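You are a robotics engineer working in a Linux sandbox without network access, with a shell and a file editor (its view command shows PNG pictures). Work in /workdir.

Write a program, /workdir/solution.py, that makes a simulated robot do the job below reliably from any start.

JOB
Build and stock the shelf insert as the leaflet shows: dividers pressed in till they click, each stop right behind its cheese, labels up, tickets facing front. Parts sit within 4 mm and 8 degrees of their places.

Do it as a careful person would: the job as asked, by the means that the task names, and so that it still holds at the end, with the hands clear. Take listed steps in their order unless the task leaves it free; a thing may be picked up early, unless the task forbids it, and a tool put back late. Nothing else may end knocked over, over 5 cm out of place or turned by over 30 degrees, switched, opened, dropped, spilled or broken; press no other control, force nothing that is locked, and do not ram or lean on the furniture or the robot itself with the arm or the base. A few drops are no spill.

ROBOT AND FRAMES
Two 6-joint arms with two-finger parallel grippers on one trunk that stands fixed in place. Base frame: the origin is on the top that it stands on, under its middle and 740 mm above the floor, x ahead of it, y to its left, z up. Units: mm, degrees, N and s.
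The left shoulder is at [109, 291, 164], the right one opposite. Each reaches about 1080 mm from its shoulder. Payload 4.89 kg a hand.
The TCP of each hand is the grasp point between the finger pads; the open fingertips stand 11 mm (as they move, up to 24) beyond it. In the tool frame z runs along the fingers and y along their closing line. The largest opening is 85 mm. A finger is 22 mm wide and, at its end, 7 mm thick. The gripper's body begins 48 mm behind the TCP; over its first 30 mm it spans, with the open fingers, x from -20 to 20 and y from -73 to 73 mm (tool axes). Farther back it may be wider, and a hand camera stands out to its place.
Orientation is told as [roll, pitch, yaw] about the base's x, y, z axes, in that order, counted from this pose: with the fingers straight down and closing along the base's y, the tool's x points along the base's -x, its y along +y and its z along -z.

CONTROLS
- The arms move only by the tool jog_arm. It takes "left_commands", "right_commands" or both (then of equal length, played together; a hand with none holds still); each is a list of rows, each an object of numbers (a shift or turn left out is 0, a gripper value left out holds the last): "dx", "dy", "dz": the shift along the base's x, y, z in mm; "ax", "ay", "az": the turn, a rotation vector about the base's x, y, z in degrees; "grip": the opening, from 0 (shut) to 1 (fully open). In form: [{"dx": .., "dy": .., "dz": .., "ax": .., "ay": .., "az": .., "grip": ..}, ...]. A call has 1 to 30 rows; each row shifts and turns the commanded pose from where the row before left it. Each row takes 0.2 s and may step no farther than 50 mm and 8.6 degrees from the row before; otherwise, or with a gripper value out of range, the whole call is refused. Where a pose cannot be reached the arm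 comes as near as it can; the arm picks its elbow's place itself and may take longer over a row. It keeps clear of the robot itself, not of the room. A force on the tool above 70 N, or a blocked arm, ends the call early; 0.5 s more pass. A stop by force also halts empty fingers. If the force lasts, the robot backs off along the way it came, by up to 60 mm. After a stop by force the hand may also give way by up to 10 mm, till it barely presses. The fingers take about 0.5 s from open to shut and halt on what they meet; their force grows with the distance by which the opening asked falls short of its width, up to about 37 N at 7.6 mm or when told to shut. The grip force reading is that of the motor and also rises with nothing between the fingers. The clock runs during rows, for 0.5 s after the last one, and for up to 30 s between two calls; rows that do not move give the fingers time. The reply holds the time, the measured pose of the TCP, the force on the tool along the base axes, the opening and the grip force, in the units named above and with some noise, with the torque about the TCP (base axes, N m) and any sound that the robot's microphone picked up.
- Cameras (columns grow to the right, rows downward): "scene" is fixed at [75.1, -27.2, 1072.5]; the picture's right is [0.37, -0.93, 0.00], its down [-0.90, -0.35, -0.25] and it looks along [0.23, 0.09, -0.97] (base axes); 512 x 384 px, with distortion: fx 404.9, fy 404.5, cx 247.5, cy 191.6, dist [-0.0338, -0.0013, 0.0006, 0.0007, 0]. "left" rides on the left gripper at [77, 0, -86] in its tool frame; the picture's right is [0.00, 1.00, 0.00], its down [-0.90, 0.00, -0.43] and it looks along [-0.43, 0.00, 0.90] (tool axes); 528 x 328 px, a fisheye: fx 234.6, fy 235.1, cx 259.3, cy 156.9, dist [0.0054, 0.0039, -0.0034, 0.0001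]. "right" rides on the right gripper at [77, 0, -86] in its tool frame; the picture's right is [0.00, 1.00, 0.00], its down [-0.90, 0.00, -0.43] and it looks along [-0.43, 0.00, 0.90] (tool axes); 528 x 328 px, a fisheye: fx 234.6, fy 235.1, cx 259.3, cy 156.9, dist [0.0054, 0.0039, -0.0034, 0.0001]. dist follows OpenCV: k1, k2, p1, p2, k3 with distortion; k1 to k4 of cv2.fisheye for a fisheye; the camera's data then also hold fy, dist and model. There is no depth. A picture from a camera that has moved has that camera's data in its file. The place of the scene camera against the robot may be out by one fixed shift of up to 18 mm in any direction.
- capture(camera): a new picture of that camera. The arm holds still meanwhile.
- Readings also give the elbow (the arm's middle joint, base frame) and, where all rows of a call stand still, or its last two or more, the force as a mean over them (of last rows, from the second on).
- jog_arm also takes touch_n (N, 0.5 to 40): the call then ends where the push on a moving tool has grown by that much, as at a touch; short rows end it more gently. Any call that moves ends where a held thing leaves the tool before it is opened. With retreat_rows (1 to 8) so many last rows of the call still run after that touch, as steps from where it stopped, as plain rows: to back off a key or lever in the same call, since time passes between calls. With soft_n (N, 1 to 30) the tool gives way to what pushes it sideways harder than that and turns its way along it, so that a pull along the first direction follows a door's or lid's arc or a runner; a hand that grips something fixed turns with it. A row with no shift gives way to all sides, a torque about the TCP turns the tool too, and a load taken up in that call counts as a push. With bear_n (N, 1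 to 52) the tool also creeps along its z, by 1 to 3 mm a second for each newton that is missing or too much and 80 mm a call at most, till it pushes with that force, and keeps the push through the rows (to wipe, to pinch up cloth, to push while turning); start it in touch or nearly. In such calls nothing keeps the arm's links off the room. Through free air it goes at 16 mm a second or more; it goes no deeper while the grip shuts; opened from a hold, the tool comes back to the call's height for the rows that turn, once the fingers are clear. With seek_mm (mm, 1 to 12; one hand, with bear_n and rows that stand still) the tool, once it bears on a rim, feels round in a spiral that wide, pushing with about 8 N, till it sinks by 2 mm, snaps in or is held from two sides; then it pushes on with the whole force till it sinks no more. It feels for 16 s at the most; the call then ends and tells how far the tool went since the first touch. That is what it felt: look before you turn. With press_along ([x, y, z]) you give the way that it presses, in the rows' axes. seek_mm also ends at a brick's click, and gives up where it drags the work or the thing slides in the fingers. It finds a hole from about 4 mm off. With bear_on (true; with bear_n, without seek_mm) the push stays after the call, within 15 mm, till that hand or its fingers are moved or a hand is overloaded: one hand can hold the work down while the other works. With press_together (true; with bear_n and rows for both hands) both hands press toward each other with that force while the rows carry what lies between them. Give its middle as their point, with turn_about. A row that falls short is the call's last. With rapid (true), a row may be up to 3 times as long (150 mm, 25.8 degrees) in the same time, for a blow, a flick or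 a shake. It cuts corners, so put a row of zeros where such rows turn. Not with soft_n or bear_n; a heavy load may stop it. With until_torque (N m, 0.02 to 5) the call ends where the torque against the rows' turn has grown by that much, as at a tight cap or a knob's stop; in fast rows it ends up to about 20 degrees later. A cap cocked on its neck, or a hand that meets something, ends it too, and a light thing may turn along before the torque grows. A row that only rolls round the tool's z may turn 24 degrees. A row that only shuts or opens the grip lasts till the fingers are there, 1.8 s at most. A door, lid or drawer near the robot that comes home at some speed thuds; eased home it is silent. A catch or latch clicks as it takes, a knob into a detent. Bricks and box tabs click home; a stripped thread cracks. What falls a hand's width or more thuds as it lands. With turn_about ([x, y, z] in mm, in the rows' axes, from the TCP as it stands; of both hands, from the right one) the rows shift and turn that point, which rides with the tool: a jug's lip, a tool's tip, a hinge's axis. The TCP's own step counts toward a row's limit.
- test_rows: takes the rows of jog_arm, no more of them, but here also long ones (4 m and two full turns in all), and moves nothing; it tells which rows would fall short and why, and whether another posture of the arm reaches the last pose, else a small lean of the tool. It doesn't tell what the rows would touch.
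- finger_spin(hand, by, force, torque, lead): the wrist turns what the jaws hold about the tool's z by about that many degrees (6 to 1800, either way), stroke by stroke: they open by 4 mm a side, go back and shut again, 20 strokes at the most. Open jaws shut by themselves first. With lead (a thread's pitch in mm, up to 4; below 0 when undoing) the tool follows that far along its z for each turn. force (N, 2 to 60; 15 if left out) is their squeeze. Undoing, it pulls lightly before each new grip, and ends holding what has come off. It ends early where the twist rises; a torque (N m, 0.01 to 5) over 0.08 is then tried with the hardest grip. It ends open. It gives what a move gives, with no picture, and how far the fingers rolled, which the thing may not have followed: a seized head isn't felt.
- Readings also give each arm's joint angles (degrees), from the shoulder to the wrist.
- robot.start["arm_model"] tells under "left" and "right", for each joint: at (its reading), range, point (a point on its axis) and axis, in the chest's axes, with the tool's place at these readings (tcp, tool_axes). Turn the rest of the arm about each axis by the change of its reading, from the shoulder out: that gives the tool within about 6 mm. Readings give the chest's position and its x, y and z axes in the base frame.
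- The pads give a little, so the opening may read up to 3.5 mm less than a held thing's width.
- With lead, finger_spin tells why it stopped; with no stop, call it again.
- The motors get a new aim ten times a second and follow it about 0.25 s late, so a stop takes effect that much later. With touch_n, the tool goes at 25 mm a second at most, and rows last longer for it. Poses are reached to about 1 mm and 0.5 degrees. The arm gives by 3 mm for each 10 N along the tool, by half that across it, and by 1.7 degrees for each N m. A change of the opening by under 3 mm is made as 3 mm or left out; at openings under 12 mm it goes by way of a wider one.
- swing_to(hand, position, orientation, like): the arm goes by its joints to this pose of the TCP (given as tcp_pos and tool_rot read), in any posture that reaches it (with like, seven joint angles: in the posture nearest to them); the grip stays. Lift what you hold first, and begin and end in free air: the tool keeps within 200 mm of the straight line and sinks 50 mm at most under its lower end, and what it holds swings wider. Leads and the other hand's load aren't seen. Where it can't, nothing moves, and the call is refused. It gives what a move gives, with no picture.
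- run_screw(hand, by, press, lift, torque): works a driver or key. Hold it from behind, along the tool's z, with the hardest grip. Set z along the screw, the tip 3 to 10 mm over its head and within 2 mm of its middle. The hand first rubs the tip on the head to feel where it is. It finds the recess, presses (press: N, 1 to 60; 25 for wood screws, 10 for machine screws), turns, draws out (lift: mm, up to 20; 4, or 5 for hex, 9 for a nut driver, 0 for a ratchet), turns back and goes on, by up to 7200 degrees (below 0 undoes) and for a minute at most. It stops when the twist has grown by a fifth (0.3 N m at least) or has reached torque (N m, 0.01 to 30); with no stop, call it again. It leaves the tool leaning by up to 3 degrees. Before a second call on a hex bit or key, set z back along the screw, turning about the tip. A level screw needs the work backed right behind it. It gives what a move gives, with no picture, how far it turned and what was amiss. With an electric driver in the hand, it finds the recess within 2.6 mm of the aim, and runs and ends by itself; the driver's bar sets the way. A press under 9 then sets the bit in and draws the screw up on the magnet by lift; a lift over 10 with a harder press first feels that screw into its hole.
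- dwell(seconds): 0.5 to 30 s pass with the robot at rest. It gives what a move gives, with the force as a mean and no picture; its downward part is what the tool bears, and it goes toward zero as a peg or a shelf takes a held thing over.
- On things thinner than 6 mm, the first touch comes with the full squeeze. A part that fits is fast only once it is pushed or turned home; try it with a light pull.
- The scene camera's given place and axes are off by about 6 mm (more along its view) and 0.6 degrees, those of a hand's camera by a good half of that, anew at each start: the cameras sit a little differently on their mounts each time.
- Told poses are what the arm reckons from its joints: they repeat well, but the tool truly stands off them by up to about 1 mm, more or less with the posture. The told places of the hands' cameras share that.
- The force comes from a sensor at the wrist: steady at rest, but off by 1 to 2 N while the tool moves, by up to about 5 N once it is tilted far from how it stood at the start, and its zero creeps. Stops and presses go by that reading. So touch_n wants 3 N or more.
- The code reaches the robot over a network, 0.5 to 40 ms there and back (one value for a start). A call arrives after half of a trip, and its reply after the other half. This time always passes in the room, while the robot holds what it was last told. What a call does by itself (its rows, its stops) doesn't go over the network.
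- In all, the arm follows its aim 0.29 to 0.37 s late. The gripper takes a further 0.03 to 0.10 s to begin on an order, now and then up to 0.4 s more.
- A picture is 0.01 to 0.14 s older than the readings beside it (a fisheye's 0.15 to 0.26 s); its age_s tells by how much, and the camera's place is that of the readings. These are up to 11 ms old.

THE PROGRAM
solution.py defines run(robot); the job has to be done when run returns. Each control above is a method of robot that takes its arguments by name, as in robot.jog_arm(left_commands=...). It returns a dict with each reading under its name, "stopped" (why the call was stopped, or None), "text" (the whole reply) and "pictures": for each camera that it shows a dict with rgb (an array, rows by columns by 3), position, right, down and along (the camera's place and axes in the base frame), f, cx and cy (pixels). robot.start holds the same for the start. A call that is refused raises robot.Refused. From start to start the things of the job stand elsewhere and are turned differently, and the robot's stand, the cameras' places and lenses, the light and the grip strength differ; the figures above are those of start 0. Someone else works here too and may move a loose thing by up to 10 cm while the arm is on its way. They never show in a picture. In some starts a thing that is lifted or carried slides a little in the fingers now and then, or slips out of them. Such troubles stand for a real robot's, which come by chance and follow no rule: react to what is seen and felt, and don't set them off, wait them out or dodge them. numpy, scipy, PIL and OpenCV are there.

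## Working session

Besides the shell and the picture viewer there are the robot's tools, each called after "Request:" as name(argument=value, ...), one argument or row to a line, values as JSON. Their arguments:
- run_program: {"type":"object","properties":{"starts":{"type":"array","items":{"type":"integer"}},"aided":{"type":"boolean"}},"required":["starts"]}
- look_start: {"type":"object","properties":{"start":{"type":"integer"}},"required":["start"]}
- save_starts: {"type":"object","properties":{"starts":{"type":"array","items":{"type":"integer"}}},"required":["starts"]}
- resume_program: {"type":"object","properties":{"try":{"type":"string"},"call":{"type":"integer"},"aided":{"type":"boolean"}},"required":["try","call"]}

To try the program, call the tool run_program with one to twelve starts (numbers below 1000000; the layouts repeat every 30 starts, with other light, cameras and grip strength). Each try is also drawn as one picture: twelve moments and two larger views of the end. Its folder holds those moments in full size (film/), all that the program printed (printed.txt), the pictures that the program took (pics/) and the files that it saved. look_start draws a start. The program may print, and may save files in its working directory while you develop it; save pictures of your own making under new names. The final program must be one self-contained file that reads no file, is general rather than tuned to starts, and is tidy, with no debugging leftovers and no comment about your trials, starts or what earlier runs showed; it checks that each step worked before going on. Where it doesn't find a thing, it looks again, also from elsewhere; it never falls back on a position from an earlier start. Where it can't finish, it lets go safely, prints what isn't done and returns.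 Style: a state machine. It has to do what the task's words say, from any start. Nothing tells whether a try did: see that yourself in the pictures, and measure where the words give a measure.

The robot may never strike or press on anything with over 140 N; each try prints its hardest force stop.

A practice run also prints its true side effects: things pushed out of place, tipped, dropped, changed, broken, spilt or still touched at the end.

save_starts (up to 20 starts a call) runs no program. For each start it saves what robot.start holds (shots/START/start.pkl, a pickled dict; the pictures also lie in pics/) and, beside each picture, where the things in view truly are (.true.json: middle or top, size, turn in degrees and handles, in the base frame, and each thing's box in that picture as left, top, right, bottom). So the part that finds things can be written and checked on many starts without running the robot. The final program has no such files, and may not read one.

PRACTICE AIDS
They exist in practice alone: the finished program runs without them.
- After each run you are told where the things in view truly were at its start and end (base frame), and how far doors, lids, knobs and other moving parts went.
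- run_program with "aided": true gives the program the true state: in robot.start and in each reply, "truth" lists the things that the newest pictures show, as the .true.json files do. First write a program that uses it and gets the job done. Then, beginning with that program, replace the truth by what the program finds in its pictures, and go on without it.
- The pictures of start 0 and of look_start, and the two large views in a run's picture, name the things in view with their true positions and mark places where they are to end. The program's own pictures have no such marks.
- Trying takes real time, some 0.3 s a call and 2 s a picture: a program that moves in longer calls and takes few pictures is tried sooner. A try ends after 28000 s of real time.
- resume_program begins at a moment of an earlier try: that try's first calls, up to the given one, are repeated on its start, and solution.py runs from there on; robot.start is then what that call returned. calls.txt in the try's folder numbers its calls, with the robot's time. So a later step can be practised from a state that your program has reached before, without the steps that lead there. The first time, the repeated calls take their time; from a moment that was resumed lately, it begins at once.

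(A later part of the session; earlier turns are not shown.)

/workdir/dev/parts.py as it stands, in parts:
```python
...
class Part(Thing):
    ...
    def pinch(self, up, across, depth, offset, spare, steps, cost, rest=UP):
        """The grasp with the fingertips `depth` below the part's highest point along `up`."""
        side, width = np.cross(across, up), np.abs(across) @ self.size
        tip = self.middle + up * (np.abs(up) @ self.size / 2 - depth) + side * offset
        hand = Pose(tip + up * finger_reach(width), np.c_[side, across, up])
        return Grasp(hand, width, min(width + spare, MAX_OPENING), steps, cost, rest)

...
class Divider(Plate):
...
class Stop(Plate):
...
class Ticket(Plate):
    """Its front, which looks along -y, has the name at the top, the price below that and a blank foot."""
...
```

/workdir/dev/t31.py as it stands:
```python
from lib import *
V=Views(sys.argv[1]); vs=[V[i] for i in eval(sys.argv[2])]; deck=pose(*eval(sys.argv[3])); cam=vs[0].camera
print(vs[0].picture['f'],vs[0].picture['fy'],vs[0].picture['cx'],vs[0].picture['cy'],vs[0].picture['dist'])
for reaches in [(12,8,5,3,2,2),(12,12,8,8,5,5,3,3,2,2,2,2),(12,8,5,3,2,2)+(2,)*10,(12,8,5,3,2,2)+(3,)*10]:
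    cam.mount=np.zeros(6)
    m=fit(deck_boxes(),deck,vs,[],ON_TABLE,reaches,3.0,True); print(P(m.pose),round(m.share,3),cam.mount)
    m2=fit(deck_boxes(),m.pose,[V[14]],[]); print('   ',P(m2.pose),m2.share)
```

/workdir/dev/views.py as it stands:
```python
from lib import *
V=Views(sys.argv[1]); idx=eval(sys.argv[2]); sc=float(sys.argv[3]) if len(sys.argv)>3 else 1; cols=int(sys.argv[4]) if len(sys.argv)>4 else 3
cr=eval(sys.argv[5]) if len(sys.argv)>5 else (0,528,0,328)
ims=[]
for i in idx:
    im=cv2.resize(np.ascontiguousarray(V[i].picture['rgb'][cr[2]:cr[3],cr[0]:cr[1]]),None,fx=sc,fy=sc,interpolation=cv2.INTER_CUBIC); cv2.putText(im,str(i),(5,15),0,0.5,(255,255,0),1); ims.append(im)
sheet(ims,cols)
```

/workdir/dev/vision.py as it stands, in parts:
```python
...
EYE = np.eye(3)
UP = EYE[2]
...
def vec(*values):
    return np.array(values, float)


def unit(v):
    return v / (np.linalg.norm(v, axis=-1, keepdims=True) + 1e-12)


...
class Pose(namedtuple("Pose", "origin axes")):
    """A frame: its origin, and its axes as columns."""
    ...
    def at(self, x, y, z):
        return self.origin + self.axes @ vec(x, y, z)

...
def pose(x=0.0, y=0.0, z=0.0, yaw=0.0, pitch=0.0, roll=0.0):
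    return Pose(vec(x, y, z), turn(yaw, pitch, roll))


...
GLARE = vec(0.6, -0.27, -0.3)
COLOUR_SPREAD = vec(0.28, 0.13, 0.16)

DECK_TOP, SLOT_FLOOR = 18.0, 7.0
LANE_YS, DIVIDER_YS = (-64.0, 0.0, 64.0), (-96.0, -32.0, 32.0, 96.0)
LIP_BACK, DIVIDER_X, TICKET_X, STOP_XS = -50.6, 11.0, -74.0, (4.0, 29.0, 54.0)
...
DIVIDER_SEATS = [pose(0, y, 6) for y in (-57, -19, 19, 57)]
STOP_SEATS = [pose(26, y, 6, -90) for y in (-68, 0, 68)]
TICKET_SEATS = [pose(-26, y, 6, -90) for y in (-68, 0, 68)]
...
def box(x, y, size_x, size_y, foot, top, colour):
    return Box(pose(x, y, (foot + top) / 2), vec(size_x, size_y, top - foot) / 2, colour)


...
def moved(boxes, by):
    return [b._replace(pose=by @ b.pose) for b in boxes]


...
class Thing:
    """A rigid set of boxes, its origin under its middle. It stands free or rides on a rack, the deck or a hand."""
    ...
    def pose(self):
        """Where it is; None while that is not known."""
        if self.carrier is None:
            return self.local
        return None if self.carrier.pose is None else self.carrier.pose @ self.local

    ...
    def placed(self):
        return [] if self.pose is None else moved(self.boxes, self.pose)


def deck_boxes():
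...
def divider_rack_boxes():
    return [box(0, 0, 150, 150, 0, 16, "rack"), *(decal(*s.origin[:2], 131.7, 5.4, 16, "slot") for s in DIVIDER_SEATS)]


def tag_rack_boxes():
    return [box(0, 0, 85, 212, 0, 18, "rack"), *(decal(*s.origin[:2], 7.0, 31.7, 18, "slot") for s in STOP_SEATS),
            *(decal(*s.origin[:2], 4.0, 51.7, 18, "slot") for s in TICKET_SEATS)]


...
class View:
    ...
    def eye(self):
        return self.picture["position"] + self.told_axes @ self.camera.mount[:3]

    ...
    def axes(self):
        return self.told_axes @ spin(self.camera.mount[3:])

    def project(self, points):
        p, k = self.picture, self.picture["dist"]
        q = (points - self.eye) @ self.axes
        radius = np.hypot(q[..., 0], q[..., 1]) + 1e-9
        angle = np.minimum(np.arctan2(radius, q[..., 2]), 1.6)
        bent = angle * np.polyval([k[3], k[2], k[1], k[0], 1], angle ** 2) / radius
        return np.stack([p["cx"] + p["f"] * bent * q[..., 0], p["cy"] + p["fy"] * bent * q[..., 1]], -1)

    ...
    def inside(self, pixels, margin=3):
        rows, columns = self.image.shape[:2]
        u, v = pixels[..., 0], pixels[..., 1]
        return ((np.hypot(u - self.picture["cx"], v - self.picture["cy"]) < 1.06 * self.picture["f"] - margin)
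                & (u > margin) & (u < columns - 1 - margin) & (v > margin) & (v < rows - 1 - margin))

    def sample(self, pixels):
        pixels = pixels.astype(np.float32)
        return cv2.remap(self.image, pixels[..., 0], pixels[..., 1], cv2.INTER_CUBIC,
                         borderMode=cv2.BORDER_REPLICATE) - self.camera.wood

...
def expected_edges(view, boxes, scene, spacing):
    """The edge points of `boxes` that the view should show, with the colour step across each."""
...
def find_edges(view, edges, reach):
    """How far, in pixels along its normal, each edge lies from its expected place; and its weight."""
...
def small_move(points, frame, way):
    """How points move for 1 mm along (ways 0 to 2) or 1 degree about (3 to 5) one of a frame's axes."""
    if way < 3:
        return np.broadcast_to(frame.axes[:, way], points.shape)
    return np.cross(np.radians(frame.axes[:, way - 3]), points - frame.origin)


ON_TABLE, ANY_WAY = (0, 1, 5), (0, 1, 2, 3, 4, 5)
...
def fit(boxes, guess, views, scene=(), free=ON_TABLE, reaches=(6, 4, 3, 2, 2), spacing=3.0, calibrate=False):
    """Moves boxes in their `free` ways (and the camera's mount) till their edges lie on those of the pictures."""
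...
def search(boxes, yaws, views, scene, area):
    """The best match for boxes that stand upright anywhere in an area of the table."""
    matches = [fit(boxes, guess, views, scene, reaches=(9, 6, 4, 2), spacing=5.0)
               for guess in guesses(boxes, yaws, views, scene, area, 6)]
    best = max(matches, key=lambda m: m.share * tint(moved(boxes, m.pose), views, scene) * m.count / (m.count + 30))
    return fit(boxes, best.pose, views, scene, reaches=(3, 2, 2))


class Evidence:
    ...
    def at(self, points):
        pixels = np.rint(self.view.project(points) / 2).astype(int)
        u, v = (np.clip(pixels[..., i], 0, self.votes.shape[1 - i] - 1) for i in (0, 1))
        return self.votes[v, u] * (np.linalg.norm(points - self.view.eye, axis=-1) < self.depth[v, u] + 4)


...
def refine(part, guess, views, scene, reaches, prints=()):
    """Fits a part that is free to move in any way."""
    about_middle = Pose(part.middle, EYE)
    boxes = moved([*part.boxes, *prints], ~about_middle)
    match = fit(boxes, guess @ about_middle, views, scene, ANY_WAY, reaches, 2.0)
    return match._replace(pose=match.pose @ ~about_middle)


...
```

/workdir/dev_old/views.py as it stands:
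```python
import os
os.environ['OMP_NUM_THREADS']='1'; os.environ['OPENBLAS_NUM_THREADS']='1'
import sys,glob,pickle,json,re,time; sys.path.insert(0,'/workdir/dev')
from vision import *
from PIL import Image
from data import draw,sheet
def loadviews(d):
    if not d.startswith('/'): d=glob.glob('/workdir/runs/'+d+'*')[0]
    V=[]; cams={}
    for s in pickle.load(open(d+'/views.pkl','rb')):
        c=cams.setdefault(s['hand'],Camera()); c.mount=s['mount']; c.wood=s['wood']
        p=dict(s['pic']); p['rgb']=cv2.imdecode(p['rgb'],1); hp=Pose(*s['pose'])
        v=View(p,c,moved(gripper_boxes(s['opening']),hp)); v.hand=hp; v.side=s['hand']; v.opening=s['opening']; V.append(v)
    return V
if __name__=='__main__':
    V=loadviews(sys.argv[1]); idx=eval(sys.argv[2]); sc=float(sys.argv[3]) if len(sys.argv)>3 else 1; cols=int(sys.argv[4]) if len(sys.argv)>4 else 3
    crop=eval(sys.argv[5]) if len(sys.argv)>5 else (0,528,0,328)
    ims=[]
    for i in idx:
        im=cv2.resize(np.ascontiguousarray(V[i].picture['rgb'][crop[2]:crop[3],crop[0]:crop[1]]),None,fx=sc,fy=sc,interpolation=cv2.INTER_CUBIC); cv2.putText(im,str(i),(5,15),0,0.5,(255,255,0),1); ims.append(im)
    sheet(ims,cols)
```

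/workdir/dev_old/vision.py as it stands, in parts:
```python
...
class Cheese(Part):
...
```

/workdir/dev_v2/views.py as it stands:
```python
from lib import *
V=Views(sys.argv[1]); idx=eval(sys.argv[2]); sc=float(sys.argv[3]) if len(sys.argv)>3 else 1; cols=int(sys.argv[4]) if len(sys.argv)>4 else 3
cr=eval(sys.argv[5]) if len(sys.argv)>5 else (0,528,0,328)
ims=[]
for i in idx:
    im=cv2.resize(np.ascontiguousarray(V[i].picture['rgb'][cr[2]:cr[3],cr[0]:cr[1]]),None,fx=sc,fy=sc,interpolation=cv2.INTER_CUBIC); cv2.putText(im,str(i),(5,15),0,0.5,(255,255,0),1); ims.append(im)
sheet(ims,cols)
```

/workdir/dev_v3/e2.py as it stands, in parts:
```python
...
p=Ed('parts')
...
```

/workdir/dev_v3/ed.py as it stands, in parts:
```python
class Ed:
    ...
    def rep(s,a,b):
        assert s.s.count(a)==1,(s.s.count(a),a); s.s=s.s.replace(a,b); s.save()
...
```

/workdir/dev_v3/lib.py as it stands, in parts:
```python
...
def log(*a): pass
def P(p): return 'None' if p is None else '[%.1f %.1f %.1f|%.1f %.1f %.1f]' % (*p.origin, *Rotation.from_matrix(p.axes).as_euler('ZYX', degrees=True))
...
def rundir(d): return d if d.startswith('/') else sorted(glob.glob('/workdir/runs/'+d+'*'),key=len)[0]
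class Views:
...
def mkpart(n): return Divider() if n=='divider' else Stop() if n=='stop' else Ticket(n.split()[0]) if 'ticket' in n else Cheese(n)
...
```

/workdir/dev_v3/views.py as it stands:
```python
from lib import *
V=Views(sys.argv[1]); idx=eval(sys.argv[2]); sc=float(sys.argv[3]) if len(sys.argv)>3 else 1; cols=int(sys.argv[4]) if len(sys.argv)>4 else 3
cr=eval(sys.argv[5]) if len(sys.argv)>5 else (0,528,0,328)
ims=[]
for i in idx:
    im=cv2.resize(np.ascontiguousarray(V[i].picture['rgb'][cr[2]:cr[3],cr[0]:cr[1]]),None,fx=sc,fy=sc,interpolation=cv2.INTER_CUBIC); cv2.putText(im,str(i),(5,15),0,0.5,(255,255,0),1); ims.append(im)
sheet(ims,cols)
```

```bash
cd /workdir/dev && cat > t33.py <<'E'
from lib import *
def calib(vs,deck,extra,spacing=3.0,verbose=False):
    cam=vs[0].camera; base=dict(vs[0].picture); lens=np.zeros(5)
    def setlens(l):
        for v in vs:
            v.picture['f']=base['f']*(1+l[0]/100); v.picture['fy']=base['fy']*(1+(l[0]+l[4])/100); v.picture['cx']=base['cx']+l[1]; v.picture['cy']=base['cy']+l[2]
            d=np.array(base['dist'],float); d[0]+=l[3]/100; v.picture['dist']=d
    for reach in (3,3,2,2,2,2):
        S,O,W=[],[],[]
        for v in vs:
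            setlens(lens)
            e=expected_edges(v,moved(deck_boxes(),deck),[],spacing)
            if not len(e.points): continue
            mv=[small_move(e.points,deck,w) for w in ON_TABLE]+[-small_move(e.points,Pose(v.eye,v.axes),w) for w in range(6)]
            p0=v.project(e.points); sh=list(v.project(e.points+0.1*np.array(mv))-p0)
            o,w=find_edges(v,e,reach)
            for k in extra:
                l=lens.copy(); l[k]+=0.1; setlens(l); sh.append(v.project(e.points)-p0)
            setlens(lens)
            S.append(np.sum(np.array(sh)*e.normals,2).T/0.1); O.append(o); W.append(w)
        S,O,W=map(np.concatenate,(S,O,W)); step=np.zeros(S.shape[1])
        for sc in (1.5,1.0,0.8,0.8):
            w=W/(1+((O-S@step)/sc)**2)**2
            step=np.linalg.solve(S.T@(S*w[:,None])+0.3*np.eye(len(step)),S.T@(w*O))
        deck=deck@pose(step[0],step[1],0,step[2]); cam.mount=cam.mount+step[3:9]; lens[list(extra)]+=step[9:]
    setlens(lens); r=(O-S@step)[W>0.9]
    out=(deck,cam.mount.copy(),lens.copy(),np.median(np.abs(r)))
    return out,setlens
if __name__=='__main__':
  for d in sys.argv[1:]:
    L=open(rundir(d)+'/log.txt').read()
    cal=re.findall(r'(?m)^calibrate \[(\S+) (\S+) \S+\|(\S+)',L)
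    for hand,idx,c in (('r',range(0,7),cal[0]),('l',range(7,12),cal[1])):
        for extra in ([],[0],[0,1,2],[0,1,2,3]):
            V=Views(d); vs=[V[i] for i in idx]
            (dk,mt,ln,res),_=calib(vs,pose(float(c[0]),float(c[1]),0,float(c[2])),extra)
            print(d[-7:],hand,extra,P(dk)[:-9],mt,ln[:4],round(res,3))
E
python3 t33.py 019_start32 018_start21 019_start37
```

```text
start32 r [] [344.5 -139.9 0.0|0.0 [-0.22  0.5  -4.71  0.04  0.57 -0.21] [0. 0. 0. 0.] 0.36
start32 r [0] [344.5 -139.9 0.0|0.0 [-0.2   0.5  -4.51  0.05  0.57 -0.21] [-0.07  0.    0.    0.  ] 0.363
start32 r [0, 1, 2] [344.5 -139.9 0.0|0.0 [-0.16  0.45 -4.47  0.16  0.36 -0.24] [-0.08 -0.81 -0.51  0.  ] 0.361
start32 r [0, 1, 2, 3] [344.5 -139.9 0.0|0.0 [-0.15  0.45 -4.49  0.18  0.38 -0.24] [-0.1  -0.75 -0.57  0.11] 0.365
start32 l [] [344.6 -140.6 0.0|-0.1 [ 0.37 -2.69  0.91 -0.3   0.14  0.05] [0. 0. 0. 0.] 0.428
start32 l [0] [344.6 -140.6 0.0|-0.1 [ 0.39 -2.59 -0.21 -0.29  0.13  0.05] [0.42 0.   0.   0.  ] 0.425
start32 l [0, 1, 2] [344.6 -140.6 0.0|-0.1 [ 0.37 -2.62 -0.2  -0.27 -0.15  0.02] [ 0.42 -1.18 -0.11  0.  ] 0.422
start32 l [0, 1, 2, 3] [344.5 -140.6 0.0|-0.1 [ 0.45 -2.62  0.22 -0.36 -0.17  0.01] [ 0.47 -1.18  0.22 -0.8 ] 0.419
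start21 r [] [343.3 -140.0 0.0|-0.0 [ -0.52  -1.62 -12.33  -0.21   0.2    0.01] [0. 0. 0. 0.] 0.389
start21 r [0] [343.3 -140.0 0.0|-0.0 [ -0.64  -1.63 -13.45  -0.21   0.22   0.02] [0.37 0.   0.   0.  ] 0.385
start21 r [0, 1, 2] [343.3 -140.0 0.0|-0.0 [ -0.49  -1.74 -13.29  -0.15  -0.88  -0.09] [ 0.31 -4.37 -0.34  0.  ] 0.383
start21 r [0, 1, 2, 3] [343.3 -140.0 0.0|-0.0 [ -0.5   -1.73 -13.28  -0.16  -0.88  -0.09] [ 0.32 -4.38 -0.28 -0.04] 0.384
start21 l [] [344.0 -140.0 0.0|-0.0 [-1.23  2.09 -5.48 -0.38  0.1   0.26] [0. 0. 0. 0.] 0.348
start21 l [0] [344.0 -140.0 0.0|-0.0 [-1.24  2.1  -5.54 -0.38  0.1   0.26] [0.02 0.   0.   0.  ] 0.349
start21 l [0, 1, 2] [344.0 -140.0 0.0|-0.0 [-1.23  2.18 -5.58 -0.63 -0.17  0.23] [ 0.02 -1.07  1.07  0.  ] 0.349
start21 l [0, 1, 2, 3] [344.0 -140.0 0.0|-0.0 [-1.23  2.22 -5.35 -0.72 -0.18  0.23] [ 0.05 -1.12  1.44 -0.43] 0.347
start37 r [] [344.6 -140.6 0.0|-0.0 [ 4.7  -0.86 -2.95 -0.12  0.46 -0.28] [0. 0. 0. 0.] 0.406
start37 r [0] [344.6 -140.6 0.0|-0.0 [ 4.71 -0.86 -2.79 -0.12  0.46 -0.28] [-0.05  0.    0.    0.  ] 0.408
start37 r [0, 1, 2] [344.6 -140.6 0.0|-0.0 [ 4.73 -0.97 -2.73  0.17  0.46 -0.29] [-0.06  0.02 -1.21  0.  ] 0.408
start37 r [0, 1, 2, 3] [344.6 -140.6 0.0|-0.0 [ 4.73 -0.95 -2.72  0.15  0.45 -0.29] [-0.06 -0.   -1.15 -0.02] 0.408
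start37 l [] [343.9 -140.2 0.0|0.0 [-3.62  0.8   7.05 -0.26  0.19 -0.35] [0. 0. 0. 0.] 0.357
start37 l [0] [343.9 -140.2 0.0|0.0 [-3.61  0.75  7.57 -0.26  0.19 -0.34] [-0.2  0.   0.   0. ] 0.36
start37 l [0, 1, 2] [343.9 -140.2 0.0|0.0 [-3.61  0.59  7.68  0.16  0.06 -0.36] [-0.21 -0.5  -1.83  0.  ] 0.358
start37 l [0, 1, 2, 3] [343.8 -140.2 0.0|0.0 [-3.58  0.57  7.98  0.08  0.08 -0.36] [-0.18 -0.41 -1.56 -0.51] 0.36
```

```bash
cd /workdir/dev && python3 views.py 019_start32 "[14,15,16,27]" 4 4 "(200,320,40,328)"; grep -h '^hold' ../runs/01[789]*/log.txt | awk '{print $3}' | sort -n | uniq -c | awk '{printf "%s:%s ", $2,$1}'
```

```text
-1.5:1 -1.4:1 -1.3:1 -1.1:1 -1.0:3 -0.9:5 -0.8:5 -0.7:4 -0.6:7 -0.5:11 -0.4:23 -0.3:26 -0.2:23 -0.1:25 -0.0:17 0.0:9 0.1:34 0.2:16 0.3:17 0.4:12 0.5:5 0.6:2 0.7:3 0.9:1 1.0:1 
```

View /workdir/tmp/v.png

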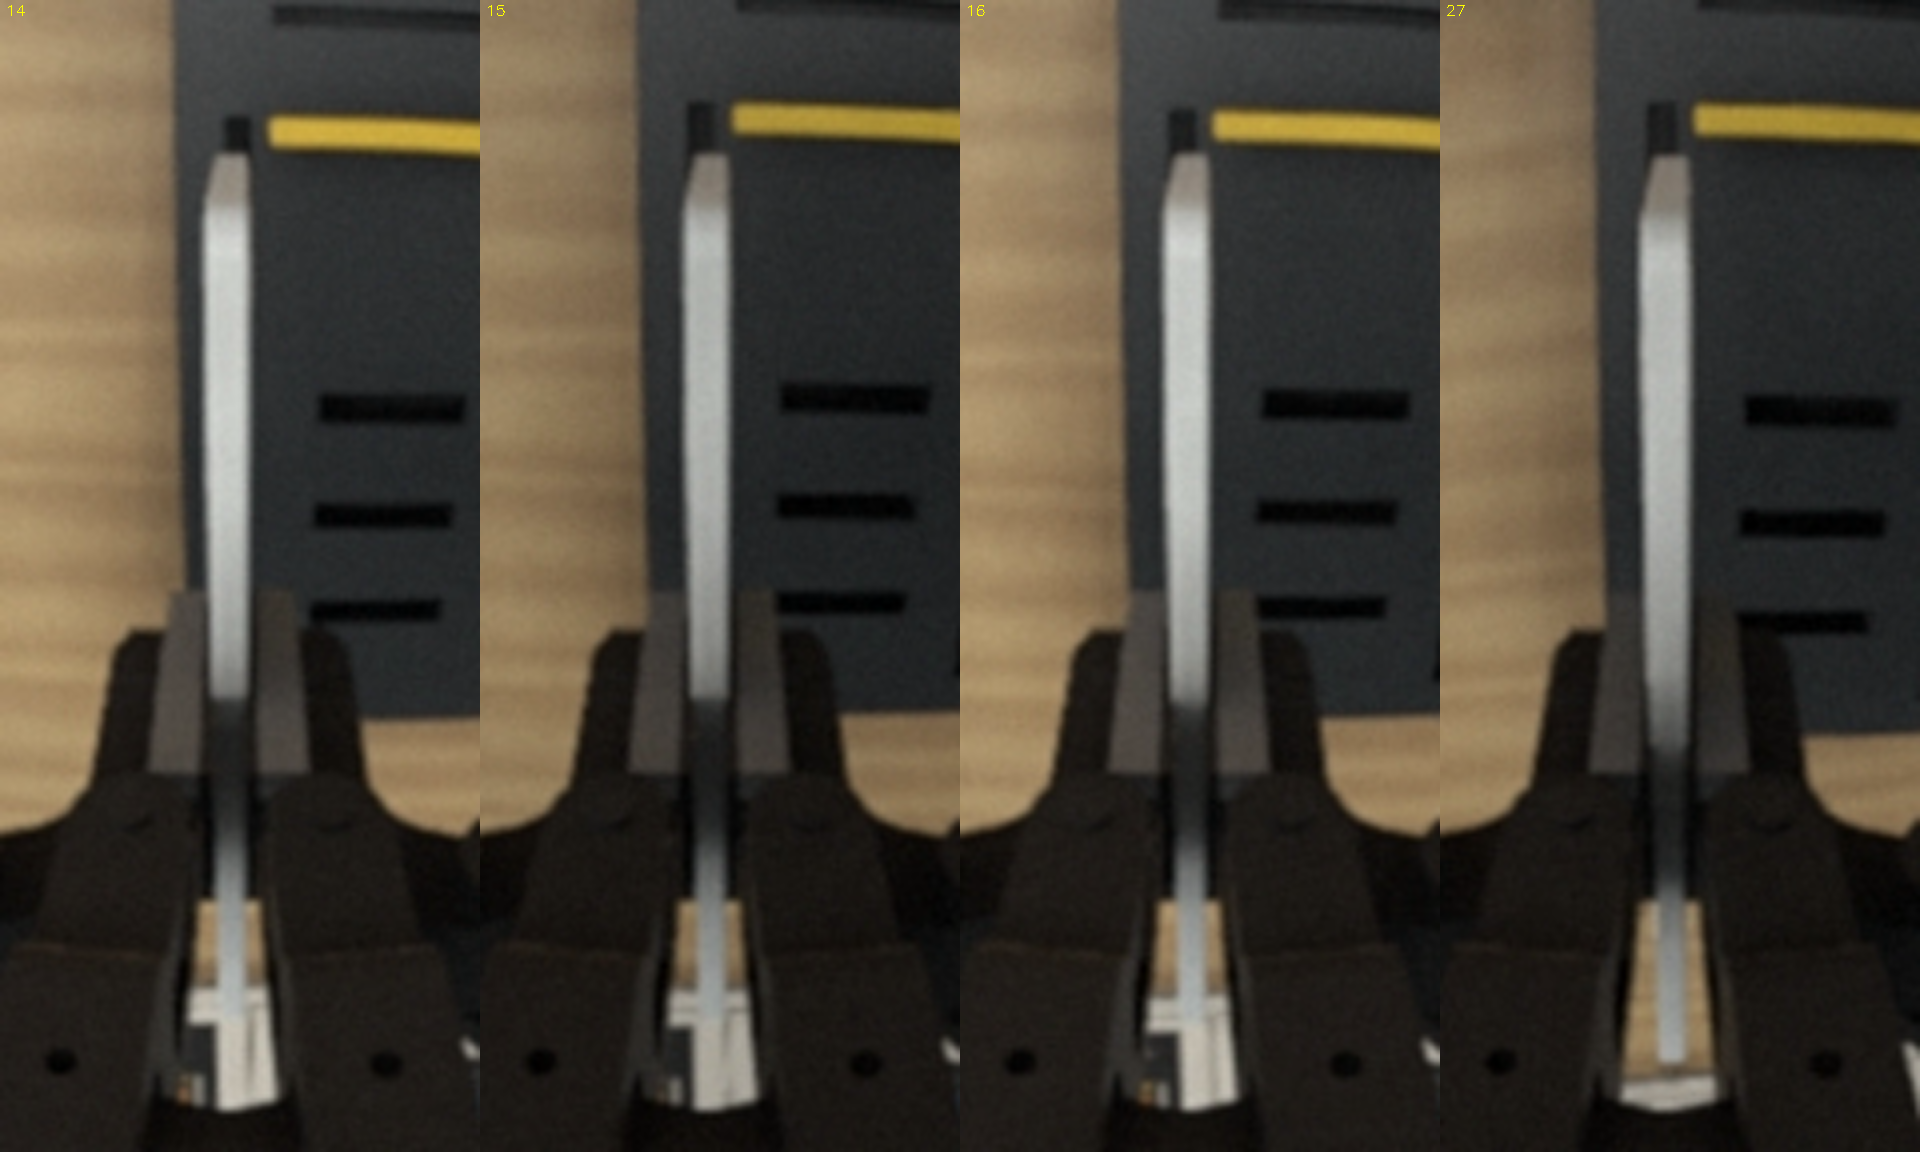

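```bash
cd /workdir/dev && cat > t34.py <<'E'
from lib import *
import lib
from multiprocessing import Pool
G=[0.0]
def fe(view, edges, reach):
    steps = np.arange(-reach - 3, reach + 3.01, 0.5)
    lines = view.project(edges.points)[:, None] + steps[:, None] * edges.normals[:, None]
    size = np.linalg.norm(edges.contrast, axis=1)
    colours=view.sample(lines)
    profile = np.einsum("nsc,nc->ns", colours, unit(edges.contrast))
    slope = (profile[:, 2:] - profile[:, :-2]) * view.inside(lines[:, 1:-1], 1)
    light=np.exp(G[0]*colours[...,0]); lin=slope*(light[:,2:]+light[:,:-2])
    steps=steps[1:-1]
    peak=(slope>np.roll(slope,1,1))&(slope>=np.roll(slope,-1,1))&(np.abs(steps)<=reach)
    strength = np.where(peak, slope, 0) / np.minimum(size, 0.8)[:, None]
    best = (np.minimum(strength, 0.4) * np.exp(-0.5 * (steps / reach) ** 2)).argmax(1)
    n = np.arange(len(best)); st=strength[n,best]
    best=np.where(np.abs(steps-steps[best][:,None])<=1.5,lin,-np.inf)[:,1:-1].argmax(1)+1
    b,h,a=lin[n,best-1],lin[n,best],lin[n,best+1]
    bend = np.minimum(b - 2 * h + a, -1e-9)
    offset = steps[best] + 0.25 * np.clip((b - a) / bend, -1, 1)
    return offset, np.clip((st - 0.05) / 0.1, 0, 1)
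lib.find_edges=fe
def one(a):
    d,g=a; G[0]=g
    L=open(rundir(d)+'/log.txt').read()
    cal=re.findall(r'(?m)^calibrate \[(\S+) (\S+) \S+\|(\S+)',L); c=cal[1]
    V=Views(d); vs=[V[i] for i in range(7,12)]
    if any(v.side!='left' for v in vs): return None
    m=fit(deck_boxes(),pose(float(c[0]),float(c[1]),0,float(c[2])),vs,[],ON_TABLE,(5,3,2,2),3.0,True)
    out={}
    for v in vs[2:]:
        B=moved(deck_boxes(),m.pose); e=expected_edges(v,B,[],3.0); o,w=fe(v,e,2)
        loc=(e.points-m.pose.origin)@m.pose.axes; mm=o*np.linalg.norm(e.points-v.eye,axis=1)/234*np.sign(e.contrast[:,0])
        for name,mask in dict(rim=(np.abs(loc[:,0])>87)|(np.abs(loc[:,1])>107),div=(np.abs(np.abs(np.abs(loc[:,1])-64)-32)<3)&(np.abs(loc[:,0]-11)<63)&(loc[:,2]<18.5),tick=np.abs(loc[:,0]+74)<2.5,stop=(loc[:,0]>0)&(loc[:,0]<60)&(np.abs((loc[:,1]+32)%64-32)<14),lip=loc[:,2]>25).items():
            out.setdefault(name,[]).extend(mm[mask&(w>0.9)])
    return m.share,[np.median(out[k]) for k in out],[np.median(np.abs(out[k]-np.median(out[k]))) for k in out]
if __name__=='__main__':
    D=sorted(glob.glob('/workdir/runs/01[789]*'))
    with Pool(8) as p:
        for g in (0,0.5,1,1.5,2.2):
            R=[r for r in p.map(one,[(d,g) for d in D]) if r]
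            print(g,'share',np.mean([r[0] for r in R]).round(3),np.min([r[0] for r in R]).round(3),'bias rim,div,tick,stop,lip',np.mean([r[1] for r in R],0),'sd',np.std([r[1] for r in R],0),'mad',np.mean([r[2] for r in R],0))
E
nproc; time python3 t34.py
```

```text
2multiprocessing.pool.RemoteTraceback: 
"""
Traceback (most recent call last):
  File "/workdir/dev/t34.py", line 27, in one
    cal=re.findall(r'(?m)^calibrate \[(\S+) (\S+) \S+\|(\S+)',L); c=cal[1]
                                                                    ~~~^^^
IndexError: list index out of range
"""

The above exception was the direct cause of the following exception:

Traceback (most recent call last):
  File "/workdir/dev/t34.py", line 42, in <module>
    R=[r for r in p.map(one,[(d,g) for d in D]) if r]
                  ~~~~~^^^^^^^^^^^^^^^^^^^^^^^^
IndexError: list index out of range

real	0m5.433s
user	0m9.656s
sys	0m0.467s
```

```bash
cd /workdir/dev && sed -i 's/; c=cal\[1\]$/\n    if len(cal)<2: return None\n    c=cal[1]/; s/Pool(8)/Pool(2)/' t34.py && time python3 t34.py
```

```text
0 share 0.819 0.743 bias rim,div,tick,stop,lip [ 0.04 -0.54 -0.48 -0.54 -1.12] sd [0.02 0.08 0.08 0.14 0.17] mad [0.16 0.42 0.37 0.36 0.38]
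0.5 share 0.903 0.818 bias rim,div,tick,stop,lip [-0.01 -0.45 -0.44 -0.44 -0.81] sd [0.02 0.08 0.06 0.11 0.16] mad [0.15 0.31 0.27 0.31 0.27]
1 share 0.961 0.918 bias rim,div,tick,stop,lip [-0.03 -0.32 -0.31 -0.33 -0.55] sd [0.02 0.1  0.08 0.1  0.11] mad [0.15 0.22 0.18 0.27 0.17]
1.5 share 0.976 0.953 bias rim,div,tick,stop,lip [-0.01 -0.17 -0.16 -0.2  -0.34] sd [0.03 0.08 0.06 0.08 0.08] mad [0.15 0.17 0.15 0.24 0.15]
2.2 share 0.978 0.959 bias rim,div,tick,stop,lip [ 0.06  0.    0.01 -0.05 -0.1 ] sd [0.03 0.04 0.04 0.05 0.06] mad [0.16 0.16 0.13 0.21 0.15]
real	0m24.250s
user	0m44.830s
sys	0m0.387s
```

```bash
cd /workdir && cp -r dev dev_v4 && cd dev && cat ed.py && python3 - <<'E'
from ed import Ed
e=Ed('vision.py')
e.rep('''    size = np.linalg.norm(edges.contrast, axis=1)
    profile = np.einsum("nsc,nc->ns", view.sample(lines), unit(edges.contrast))
    slope = (profile[:, 2:] - profile[:, :-2]) * view.inside(lines[:, 1:-1], 1)
    before, here, after = slope[:, :-2], slope[:, 1:-1], slope[:, 2:]
    steps = steps[2:-2]
    strength = np.where((here > before) & (here >= after), here, 0) / np.minimum(size, 0.8)[:, None]
''','''    size, colours = np.linalg.norm(edges.contrast, axis=1), view.sample(lines)
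    profile = np.einsum("nsc,nc->ns", colours, unit(edges.contrast))
    slope = (profile[:, 2:] - profile[:, :-2]) * view.inside(lines[:, 1:-1], 1)
    in_light = slope * np.exp(GAMMA * colours[:, 1:-1, 0])  # A blurred edge is steepest at its true place in light.
    before, here, after = in_light[:, :-2], in_light[:, 1:-1], in_light[:, 2:]
    steps = steps[2:-2]
    strength = np.where((here > before) & (here >= after), slope[:, 1:-1], 0) / np.minimum(size, 0.8)[:, None]
''')
e.rep('''COLOUR_SPREAD = vec(0.28, 0.13, 0.16)
''','''COLOUR_SPREAD = vec(0.28, 0.13, 0.16)
GAMMA = 2.2
''')
E
sed -i 's/^lib.find_edges=fe/fe=lib.find_edges/; s/G\[0\]=g/lib.GAMMA=g/; s/for g in (0,0.5,1,1.5,2.2)/for g in (1.8,2.2,2.6)/' t34.py; python3 t34.py
```

```text
class Ed:
    def __init__(s,f): s.f='/workdir/dev/'+f+'.py'; s.s=open(s.f).read()
    def rep(s,a,b):
        assert s.s.count(a)==1,(s.s.count(a),a); s.s=s.s.replace(a,b); s.save()
    def span(s,a,b,new):
        i=s.s.index(a); j=s.s.index(b,i) if b else len(s.s); s.s=s.s[:i]+new+s.s[j:]; s.save()
    def save(s): open(s.f,'w').write(s.s)
1.8 share 0.824 0.746 bias rim,div,tick,stop,lip [ 0.04 -0.53 -0.46 -0.54 -1.11] sd [0.02 0.08 0.08 0.14 0.16] mad [0.16 0.4  0.35 0.36 0.38]
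2.2 share 0.824 0.746 bias rim,div,tick,stop,lip [ 0.04 -0.53 -0.46 -0.54 -1.11] sd [0.02 0.08 0.08 0.14 0.16] mad [0.16 0.4  0.35 0.36 0.38]
2.6 share 0.824 0.746 bias rim,div,tick,stop,lip [ 0.04 -0.53 -0.46 -0.54 -1.11] sd [0.02 0.08 0.08 0.14 0.16] mad [0.16 0.4  0.35 0.36 0.38]Traceback (most recent call last):
  File "<stdin>", line 2, in <module>
  File "/workdir/dev/ed.py", line 2, in __init__
    def __init__(s,f): s.f='/workdir/dev/'+f+'.py'; s.s=open(s.f).read()
                                                        ~~~~^^^^^
FileNotFoundError: [Errno 2] No such file or directory: '/workdir/dev/vision.py.py'
```

```bash
cd /workdir/dev && python3 - <<'E'
from ed import Ed
e=Ed('vision')
e.rep('''    size = np.linalg.norm(edges.contrast, axis=1)
    profile = np.einsum("nsc,nc->ns", view.sample(lines), unit(edges.contrast))
    slope = (profile[:, 2:] - profile[:, :-2]) * view.inside(lines[:, 1:-1], 1)
    before, here, after = slope[:, :-2], slope[:, 1:-1], slope[:, 2:]
    steps = steps[2:-2]
    strength = np.where((here > before) & (here >= after), here, 0) / np.minimum(size, 0.8)[:, None]
''','''    size, colours = np.linalg.norm(edges.contrast, axis=1), view.sample(lines)
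    profile = np.einsum("nsc,nc->ns", colours, unit(edges.contrast))
    slope = (profile[:, 2:] - profile[:, :-2]) * view.inside(lines[:, 1:-1], 1)
    in_light = slope * np.exp(GAMMA * colours[:, 1:-1, 0])  # A blurred edge is steepest at its true place in light.
    before, here, after = in_light[:, :-2], in_light[:, 1:-1], in_light[:, 2:]
    steps = steps[2:-2]
    strength = np.where((here > before) & (here >= after), slope[:, 1:-1], 0) / np.minimum(size, 0.8)[:, None]
''')
e.rep('''COLOUR_SPREAD = vec(0.28, 0.13, 0.16)
''','''COLOUR_SPREAD = vec(0.28, 0.13, 0.16)
GAMMA = 2.2
''')
E
python3 t34.py
```

```text
1.8 share 0.98 0.966 bias rim,div,tick,stop,lip [ 0.05 -0.01  0.   -0.07 -0.12] sd [0.04 0.06 0.05 0.06 0.1 ] mad [0.15 0.16 0.14 0.22 0.15]
2.2 share 0.977 0.956 bias rim,div,tick,stop,lip [0.1  0.09 0.09 0.01 0.01] sd [0.03 0.05 0.04 0.05 0.08] mad [0.16 0.17 0.14 0.22 0.17]
2.6 share 0.97 0.945 bias rim,div,tick,stop,lip [0.13 0.18 0.18 0.08 0.12] sd [0.03 0.05 0.04 0.04 0.08] mad [0.17 0.18 0.15 0.21 0.18]
```

```bash
cd /workdir/dev && sed -i 's/^GAMMA = 2.2/GAMMA = 2.0/' vision.py && cat > t35.py <<'E'
from lib import *
import lib
from multiprocessing import Pool
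def parts():
    P_=[]
    for y in DIVIDER_YS: p=Divider(); p.target=pose(DIVIDER_X,y,SLOT_FLOOR); P_.append(p)
    lanes=['pesto','havarti','colby']; S=[];T=[];C=[]
    for n,y in zip(lanes,LANE_YS):
        c=Cheese(n); sx=min(x for x in STOP_XS if x-3>LIP_BACK+c.size[0]); s=Stop(); t=Ticket(n)
        s.target,t.target,c.target=pose(sx,y,SLOT_FLOOR,-90),pose(TICKET_X,y,SLOT_FLOOR,-90),pose((LIP_BACK+sx-3)/2,y,DECK_TOP); S+=[s];T+=[t];C+=[c]
    return P_+S+T+[C[0],C[2],C[1]]
def checks(d):
    L=open(d+'/log.txt').read()
    if '## locate' in L or '## inspect' not in L: return
    V=Views(d); ps=parts(); deck=pose(344,-140); placed=[]
    cal=re.findall(r'(?m)^calibrate \[(\S+) (\S+) \S+\|(\S+)',L)[1]; deck=pose(float(cal[0]),float(cal[1]),0,float(cal[2]))
    vs=[V[i] for i in range(7,12)]; deck=fit(deck_boxes(),deck,vs,[],ON_TABLE,(3,2,2),3.0,True).pose; V.S and [s.__setitem__('mount',vs[0].camera.mount) for s in V.S if s['hand']=='left']
    vs=[V[i] for i in range(0,7)]; fit(deck_boxes(),deck,vs,[],ON_TABLE,(3,2,2),3.0,True); [s.__setitem__('mount',vs[0].camera.mount) for s in V.S if s['hand']=='right']
    for p,blk in zip(ps,re.findall(r'## check .*?verify',L,re.S)):
        vs=[V[int(i)] for i in re.findall(r'look (\d+)',blk)]
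        asm=deck_boxes()+[b for q in placed+[p] for b in moved(q.boxes,q.target)]
        m=fit(asm,deck,vs,[]); deck=m.pose
        scene=moved(deck_boxes()+[b for q in placed for b in moved(q.boxes,q.target)],deck)
        yield p,deck,vs,scene,m.share
        placed.append(p)
def faces(p,place,vs,scene,k=0):
    """outward offsets of the faces of box k"""
    A,O,W=[],[],[]; B=moved(p.boxes,place); b=B[k]
    for v in vs:
        e=expected_edges(v,B,scene,1.5); o,w=find_edges(v,e,3)
        loc=(e.points-b.pose.origin)@b.pose.axes; on=(np.abs(np.abs(loc)-b.half)<0.005)&(np.abs(loc)<=b.half+0.005).all(1)[:,None]
        keep=on.sum(1)>=2; cols=[]
        for ax in range(3):
            for sg in (-1,1):
                mv=(on[:,ax]&(np.sign(loc[:,ax])==sg))[:,None]*sg*b.pose.axes[:,ax]
                cols.append(np.sum((v.project(e.points+0.1*mv)-v.project(e.points))*e.normals,1)/0.1)
        A.append(np.array(cols).T[keep]); O.append(o[keep]); W.append(w[keep])
    A,O,W=map(np.concatenate,(A,O,W)); x=np.zeros(6)
    for sc in (3,2,1.5,1,1):
        w=W/(1+((O-A@x)/sc)**2)**2; x=np.linalg.solve(A.T@(A*w[:,None])+1*np.eye(6),A.T@(w*O))
    return x
def one(d):
    out=[]
    for p,deck,vs,scene,sh in checks(d):
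        m=refine(p,deck@p.target,vs,scene,(6,4,3,2,2)); place=deck@p.target
        lvl=fit(p.boxes,place,vs,scene,ON_TABLE,spacing=2.0).pose
        x=faces(p,lvl,vs,scene); y=faces(p,lvl,vs,scene,1) if isinstance(p,Cheese) else np.zeros(6)
        e=~place@m.pose
        out.append((p.name if isinstance(p,Cheese) else type(p).__name__,[sh,m.share,x[0]+x[1],x[2]+x[3],x[4],x[5],y[0]+y[1],y[2]+y[3],*e.at(0,0,p.size[2])-p.size*UP,e.tilt]))
    return out
if __name__=='__main__':
    with Pool(2) as pl: R=[r for rr in pl.map(one,sorted(glob.glob('/workdir/runs/01[78]*'))) for r in rr]
    print('deckshare share dlen dwid bottom top label:len wid | top xyz tilt')
    for n in dict(R):
        X=np.array([x for k,x in R if k==n]); print(n.ljust(8),len(X),np.median(X,0),'\n     sd   ',X.std(0),'min share',X[:,1].min().round(2))
E
time python3 t35.py
```

```text
deckshare share dlen dwid bottom top label:len wid | top xyz tilt
Divider  16 [ 0.94  0.84 -0.22 -1.12  0.    0.08  0.    0.    0.26  0.03  0.05  1.  ] 
     sd    [0.02 0.05 0.17 0.13 0.   0.23 0.   0.   0.14 0.17 0.33 0.4 ] min share 0.7
Stop     12 [ 0.84  0.74 -0.44 -1.32  0.75 -0.41  0.    0.    1.   -0.53 -0.73  1.8 ] 
     sd    [0.03 0.04 0.7  0.37 0.89 0.45 0.   0.   1.64 0.68 0.77 1.11] min share 0.71
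Ticket   12 [ 0.82  0.85 -0.09 -0.15  0.    0.28  0.    0.   -0.42 -0.32  0.24  2.41] 
     sd    [0.03 0.13 0.32 0.26 0.   0.24 0.   0.   0.48 0.99 0.24 1.71] min share 0.57
pesto    4 [ 0.79  0.85 -0.41  0.07 -0.16 -0.5   0.78  0.85  0.05  0.48 -0.5   0.31] 
     sd    [0.02 0.02 0.07 0.22 0.23 0.12 0.16 0.09 0.4  0.19 0.14 0.21] min share 0.81
colby    4 [ 0.75  0.77  0.02 -0.53 -0.01 -0.66  0.36  0.84 -0.59 -1.24 -0.57  1.43] 
     sd    [0.02 0.03 0.19 0.25 0.01 0.4  0.27 0.1  0.33 0.55 0.64 0.84] min share 0.73
havarti  4 [ 0.74  0.89 -1.04 -0.24  0.   -0.96  0.35  0.93  0.34 -0.41 -0.95  0.57] 
     sd    [0.03 0.03 0.26 0.24 0.   0.19 0.22 0.14 0.71 0.38 0.22 0.15] min share 0.87
real	0m11.063s
user	0m21.202s
sys	0m0.100s
```

```bash
cd /workdir/dev && grep -h '^take True' ../runs/01[789]*/log.txt | awk '{print $3}' | sort -n | uniq -c | awk '{printf "%s:%s ", $2,$1}'; echo; python3 - <<'E'
from ed import Ed
e=Ed('parts')
e.rep('(130, 4.7, 46)','(130, 3.8, 46)')
e.rep('(50, 6.4, 68), [box(0, 0, 50, 6.4, 12, 68, "stop"), box(0, 0, 30, 6.4, 0, 12, "stop")]','(50, 5.4, 68), [box(0, 0, 50, 5.4, 12, 68, "stop"), box(0, 0, 30, 5.4, 0, 12, "stop")]')
e.rep('(50, 3.3, 42)','(50, 3.1, 42)')
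e.rep('0.76 * length - 2.6, 32.3, height,','0.76 * length - 2.1, 33.1, height - 0.7,')
e.rep('width - inset, 0, height - 1, name)','width - inset, 0, height - 1.5, name)')
e=Ed('t35')
e.rep("""    if '## locate' in L or '## inspect' not in L: return
""","""    if len(re.findall(r'(?m)^calibrate',L))!=2 or 'start32' in d: return
    L=L.split('## locate')[0]
""")
e.rep("01[78]*","01[789]*")
E
time python3 t35.py
```

```text
2.6:4 2.7:20 2.8:14 2.9:30 3.2:2 3.9:8 4.0:59 4.1:28 5.9:18 6.0:24 6.1:27 46.0:3 46.1:3 46.7:1 52.6:1 52.7:9 52.8:27 52.9:14 53.0:2 53.1:18 53.2:20 53.3:6 53.6:5 53.9:1 60.0:3 60.1:1 62.1:1 70.8:12 71.2:5 71.3:1 
deckshare share dlen dwid bottom top label:len wid | top xyz tilt
Divider  73 [ 0.95  0.86 -0.12 -0.25  0.    0.06  0.    0.    0.17 -0.08  0.06  0.51] 
     sd    [0.02 0.03 0.19 0.12 0.   0.27 0.   0.   0.13 0.09 0.28 0.32] min share 0.75
Stop     51 [ 0.87  0.81 -0.8  -0.72  0.64 -0.61  0.    0.    0.11 -0.47 -0.46  0.9 ] 
     sd    [0.03 0.04 0.75 0.23 0.68 0.6  0.   0.   0.71 0.76 0.47 0.74] min share 0.73
Ticket   49 [ 0.84  0.87 -0.09 -0.15  0.    0.09  0.    0.   -0.25 -0.12  0.03  2.42] 
     sd    [0.03 0.12 0.34 0.31 0.   0.28 0.   0.   0.49 0.97 0.57 1.11] min share 0.55
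pesto    10 [ 0.81  0.79 -0.43 -0.39  0.01  0.07  0.33  0.06 -0.23  0.25  0.15  0.53] 
     sd    [0.03 0.06 0.15 0.46 0.2  0.26 0.14 0.09 0.54 0.37 0.15 0.46] min share 0.73
colby    9 [ 0.76  0.81  0.   -0.52 -0.02 -0.36  0.08  0.05 -0.35 -0.67 -0.06  1.23] 
     sd    [0.02 0.03 0.23 0.39 0.02 0.3  0.21 0.12 0.42 0.47 0.33 0.77] min share 0.77
havarti  7 [ 0.76  0.92 -1.06 -0.35  0.   -0.5  -0.25  0.21  0.09 -0.44 -0.32  0.64] 
     sd    [0.06 0.03 0.23 0.3  0.   0.22 0.17 0.13 0.87 1.23 0.21 0.22] min share 0.87
real	0m41.316s
user	1m17.978s
sys	0m0.153s
```

```bash
cd /workdir/dev && python3 - <<'E'
from ed import Ed
e=Ed('parts')
e.rep('(50, 5.4, 68), [box(0, 0, 50, 5.4, 12, 68, "stop"), box(0, 0, 30, 5.4, 0, 12, "stop")]','(50, 6, 68), [box(0, 0, 49.5, 5, 12, 67.7, "stop"), box(0, 0, 30, 5, 0, 12, "stop")]')
e.rep('(50, 3.1, 42)','(50, 3, 42)')
e=Ed('vision')
e.rep('{"pesto": 1.2, "havarti": 0.6, "colby": 1.5}','{"pesto": 1.4, "havarti": 0.9, "colby": 1.6}')
E
python3 t31.py 019_start32 "[7,8,9,10,11]" "(344.5,-139.9,0,0)"
cat > t36.py <<'E'
from lib import *
from t35 import faces
from multiprocessing import Pool
def one(d):
    L=open(d+'/log.txt').read()
    if len(re.findall(r'(?m)^calibrate',L))!=2: return []
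    V=Views(d); out=[]
    cal=re.findall(r'(?m)^calibrate \[(\S+) (\S+) \S+\|(\S+)',L)[1]; deck=pose(float(cal[0]),float(cal[1]),0,float(cal[2]))
    vs=[V[i] for i in range(0,7)]; fit(deck_boxes(),deck,vs,[],ON_TABLE,(3,2,2),3.0,True); [s.__setitem__('mount',vs[0].camera.mount) for s in V.S if s['hand']=='right']
    vs=[V[i] for i in range(7,12)]; deck=fit(deck_boxes(),deck,vs,[],ON_TABLE,(3,2,2),3.0,True).pose; [s.__setitem__('mount',vs[0].camera.mount) for s in V.S if s['hand']=='left']
    for name,boxes,ps in (('divider rack',divider_rack_boxes(),[(Divider(),s) for s in DIVIDER_SEATS]),('tag rack',tag_rack_boxes(),[(Stop(),s) for s in STOP_SEATS]+[(Ticket('havarti'),s) for s in TICKET_SEATS])):
        c=re.findall(r'(?m)^spot %s \[(\S+) (\S+) \S+\|(\S+)'%name,L)[0]; p=pose(float(c[0]),float(c[1]),0,float(c[2]))
        blk=re.search(r'## approach %s.*?## grasp'%('divider' if name[0]=='d' else 'stop'),L,re.S)
        if not blk: continue
        vs=[V[int(i)] for i in re.findall(r'look (\d+)',blk.group(0))][-2:]
        extra=[b for q,s in ps for b in moved(q.boxes,s)]
        m=fit(boxes+extra,p,vs,[],reaches=(8,6,4,3,2,2))
        if m.share<0.5: continue
        t=Thing('',boxes); x=faces(t,m.pose,vs+[V[i] for i in range(4)],moved(extra,m.pose))
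        out.append((name,[m.share,x[0]+x[1],x[2]+x[3],x[4],x[5]]))
    # held plates
    for nm,blk in re.findall(r'## carry ([a-z ]+?) cpu(.*?)## ',L.split('## locate')[0],re.S):
        i=re.findall(r'look (\d+)',blk)
        if not i or 'hold' not in blk: continue
        v=V[int(i[0])]; p=mkpart(nm); place=v.hand@~p.pinch(UP,EYE[1],min(25,p.size[2]-22),0,0,0,0).hand
        m=fit(p.boxes,place,[v],[],(1,),(12,9,6,4,3,2),0.7)
        old=float(re.findall(r'hold \[\S+ (\S+)',blk)[0])
        out.append((type(p).__name__,[m.share,(~place@m.pose).origin[1],old]))
    return out
if __name__=='__main__':
    with Pool(2) as pl: R=[r for rr in pl.map(one,sorted(glob.glob('/workdir/runs/01[789]*'))) for r in rr]
    for n in dict(R):
        X=np.array([x for k,x in R if k==n]); print(n.ljust(8),len(X),np.median(X,0),'     sd   ',X.std(0),'min',X.min(0),'max',X.max(0))
E
time python3 t36.py
```

```text
234.6 235.1 259.3 156.9 [ 0.01  0.   -0.    0.  ]
[344.6 -140.7 0.0|-0.1 0.0 0.0] 0.974 [ 0.53 -4.08  2.31 -0.48  0.11  0.02]
    [344.7 -139.5 0.0|-0.1 0.0 0.0] 0.6440285576495712
[344.6 -140.7 0.0|-0.1 0.0 0.0] 0.974 [ 0.53 -4.07  2.31 -0.48  0.11  0.02]
    [344.7 -139.5 0.0|-0.1 0.0 0.0] 0.6431913263246047
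[344.6 -140.7 0.0|-0.1 0.0 0.0] 0.974 [ 0.54 -4.08  2.31 -0.48  0.11  0.02]
    [344.7 -139.5 0.0|-0.1 0.0 0.0] 0.6458506343134284
[344.6 -140.7 0.0|-0.1 0.0 0.0] 0.969 [ 0.51 -4.06  2.31 -0.47  0.12  0.01]
    [344.7 -139.5 0.0|-0.1 0.0 0.0] 0.6403005308073837multiprocessing.pool.RemoteTraceback: 
"""
Traceback (most recent call last):
  File "/workdir/dev/t36.py", line 19, in one
    t=Thing('',boxes); x=faces(t,m.pose,vs+[V[i] for i in range(4)],moved(extra,m.pose))
                         ~~~~~^^^^^^^^^^^^^^^^^^^^^^^^^^^^^^^^^^^^^^^^^^^^^^^^^^^^^^^^^^
  File "/workdir/dev/t35.py", line 31, in faces
    e=expected_edges(v,B,scene,1.5); o,w=find_edges(v,e,3)
                                         ~~~~~~~~~~^^^^^^^
  File "/workdir/dev/vision.py", line 358, in find_edges
    size, colours = np.linalg.norm(edges.contrast, axis=1), view.sample(lines)
                                                            ~~~~~~~~~~~^^^^^^^
  File "/workdir/dev/vision.py", line 308, in sample
    return cv2.remap(self.image, pixels[..., 0], pixels[..., 1], cv2.INTER_CUBIC,
           ~~~~~~~~~^^^^^^^^^^^^^^^^^^^^^^^^^^^^^^^^^^^^^^^^^^^^^^^^^^^^^^^^^^^^^
cv2.error: OpenCV(4.12.0) /io/opencv/modules/imgproc/src/imgwarp.cpp:1703: error: (-215:Assertion failed) !_map1.empty() in function 'remap'

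"""

The above exception was the direct cause of the following exception:

Traceback (most recent call last):
  File "/workdir/dev/t36.py", line 31, in <module>
    with Pool(2) as pl: R=[r for rr in pl.map(one,sorted(glob.glob('/workdir/runs/01[789]*'))) for r in rr]
                                       ~~~~~~^^^^^^^^^^^^^^^^^^^^^^^^^^^^^^^^^^^^^^^^^^^^^^^^^
cv2.error: OpenCV(4.12.0) /io/opencv/modules/imgproc/src/imgwarp.cpp:1703: error: (-215:Assertion failed) !_map1.empty() in function 'remap'


real	0m12.491s
user	0m23.233s
sys	0m0.196s
```

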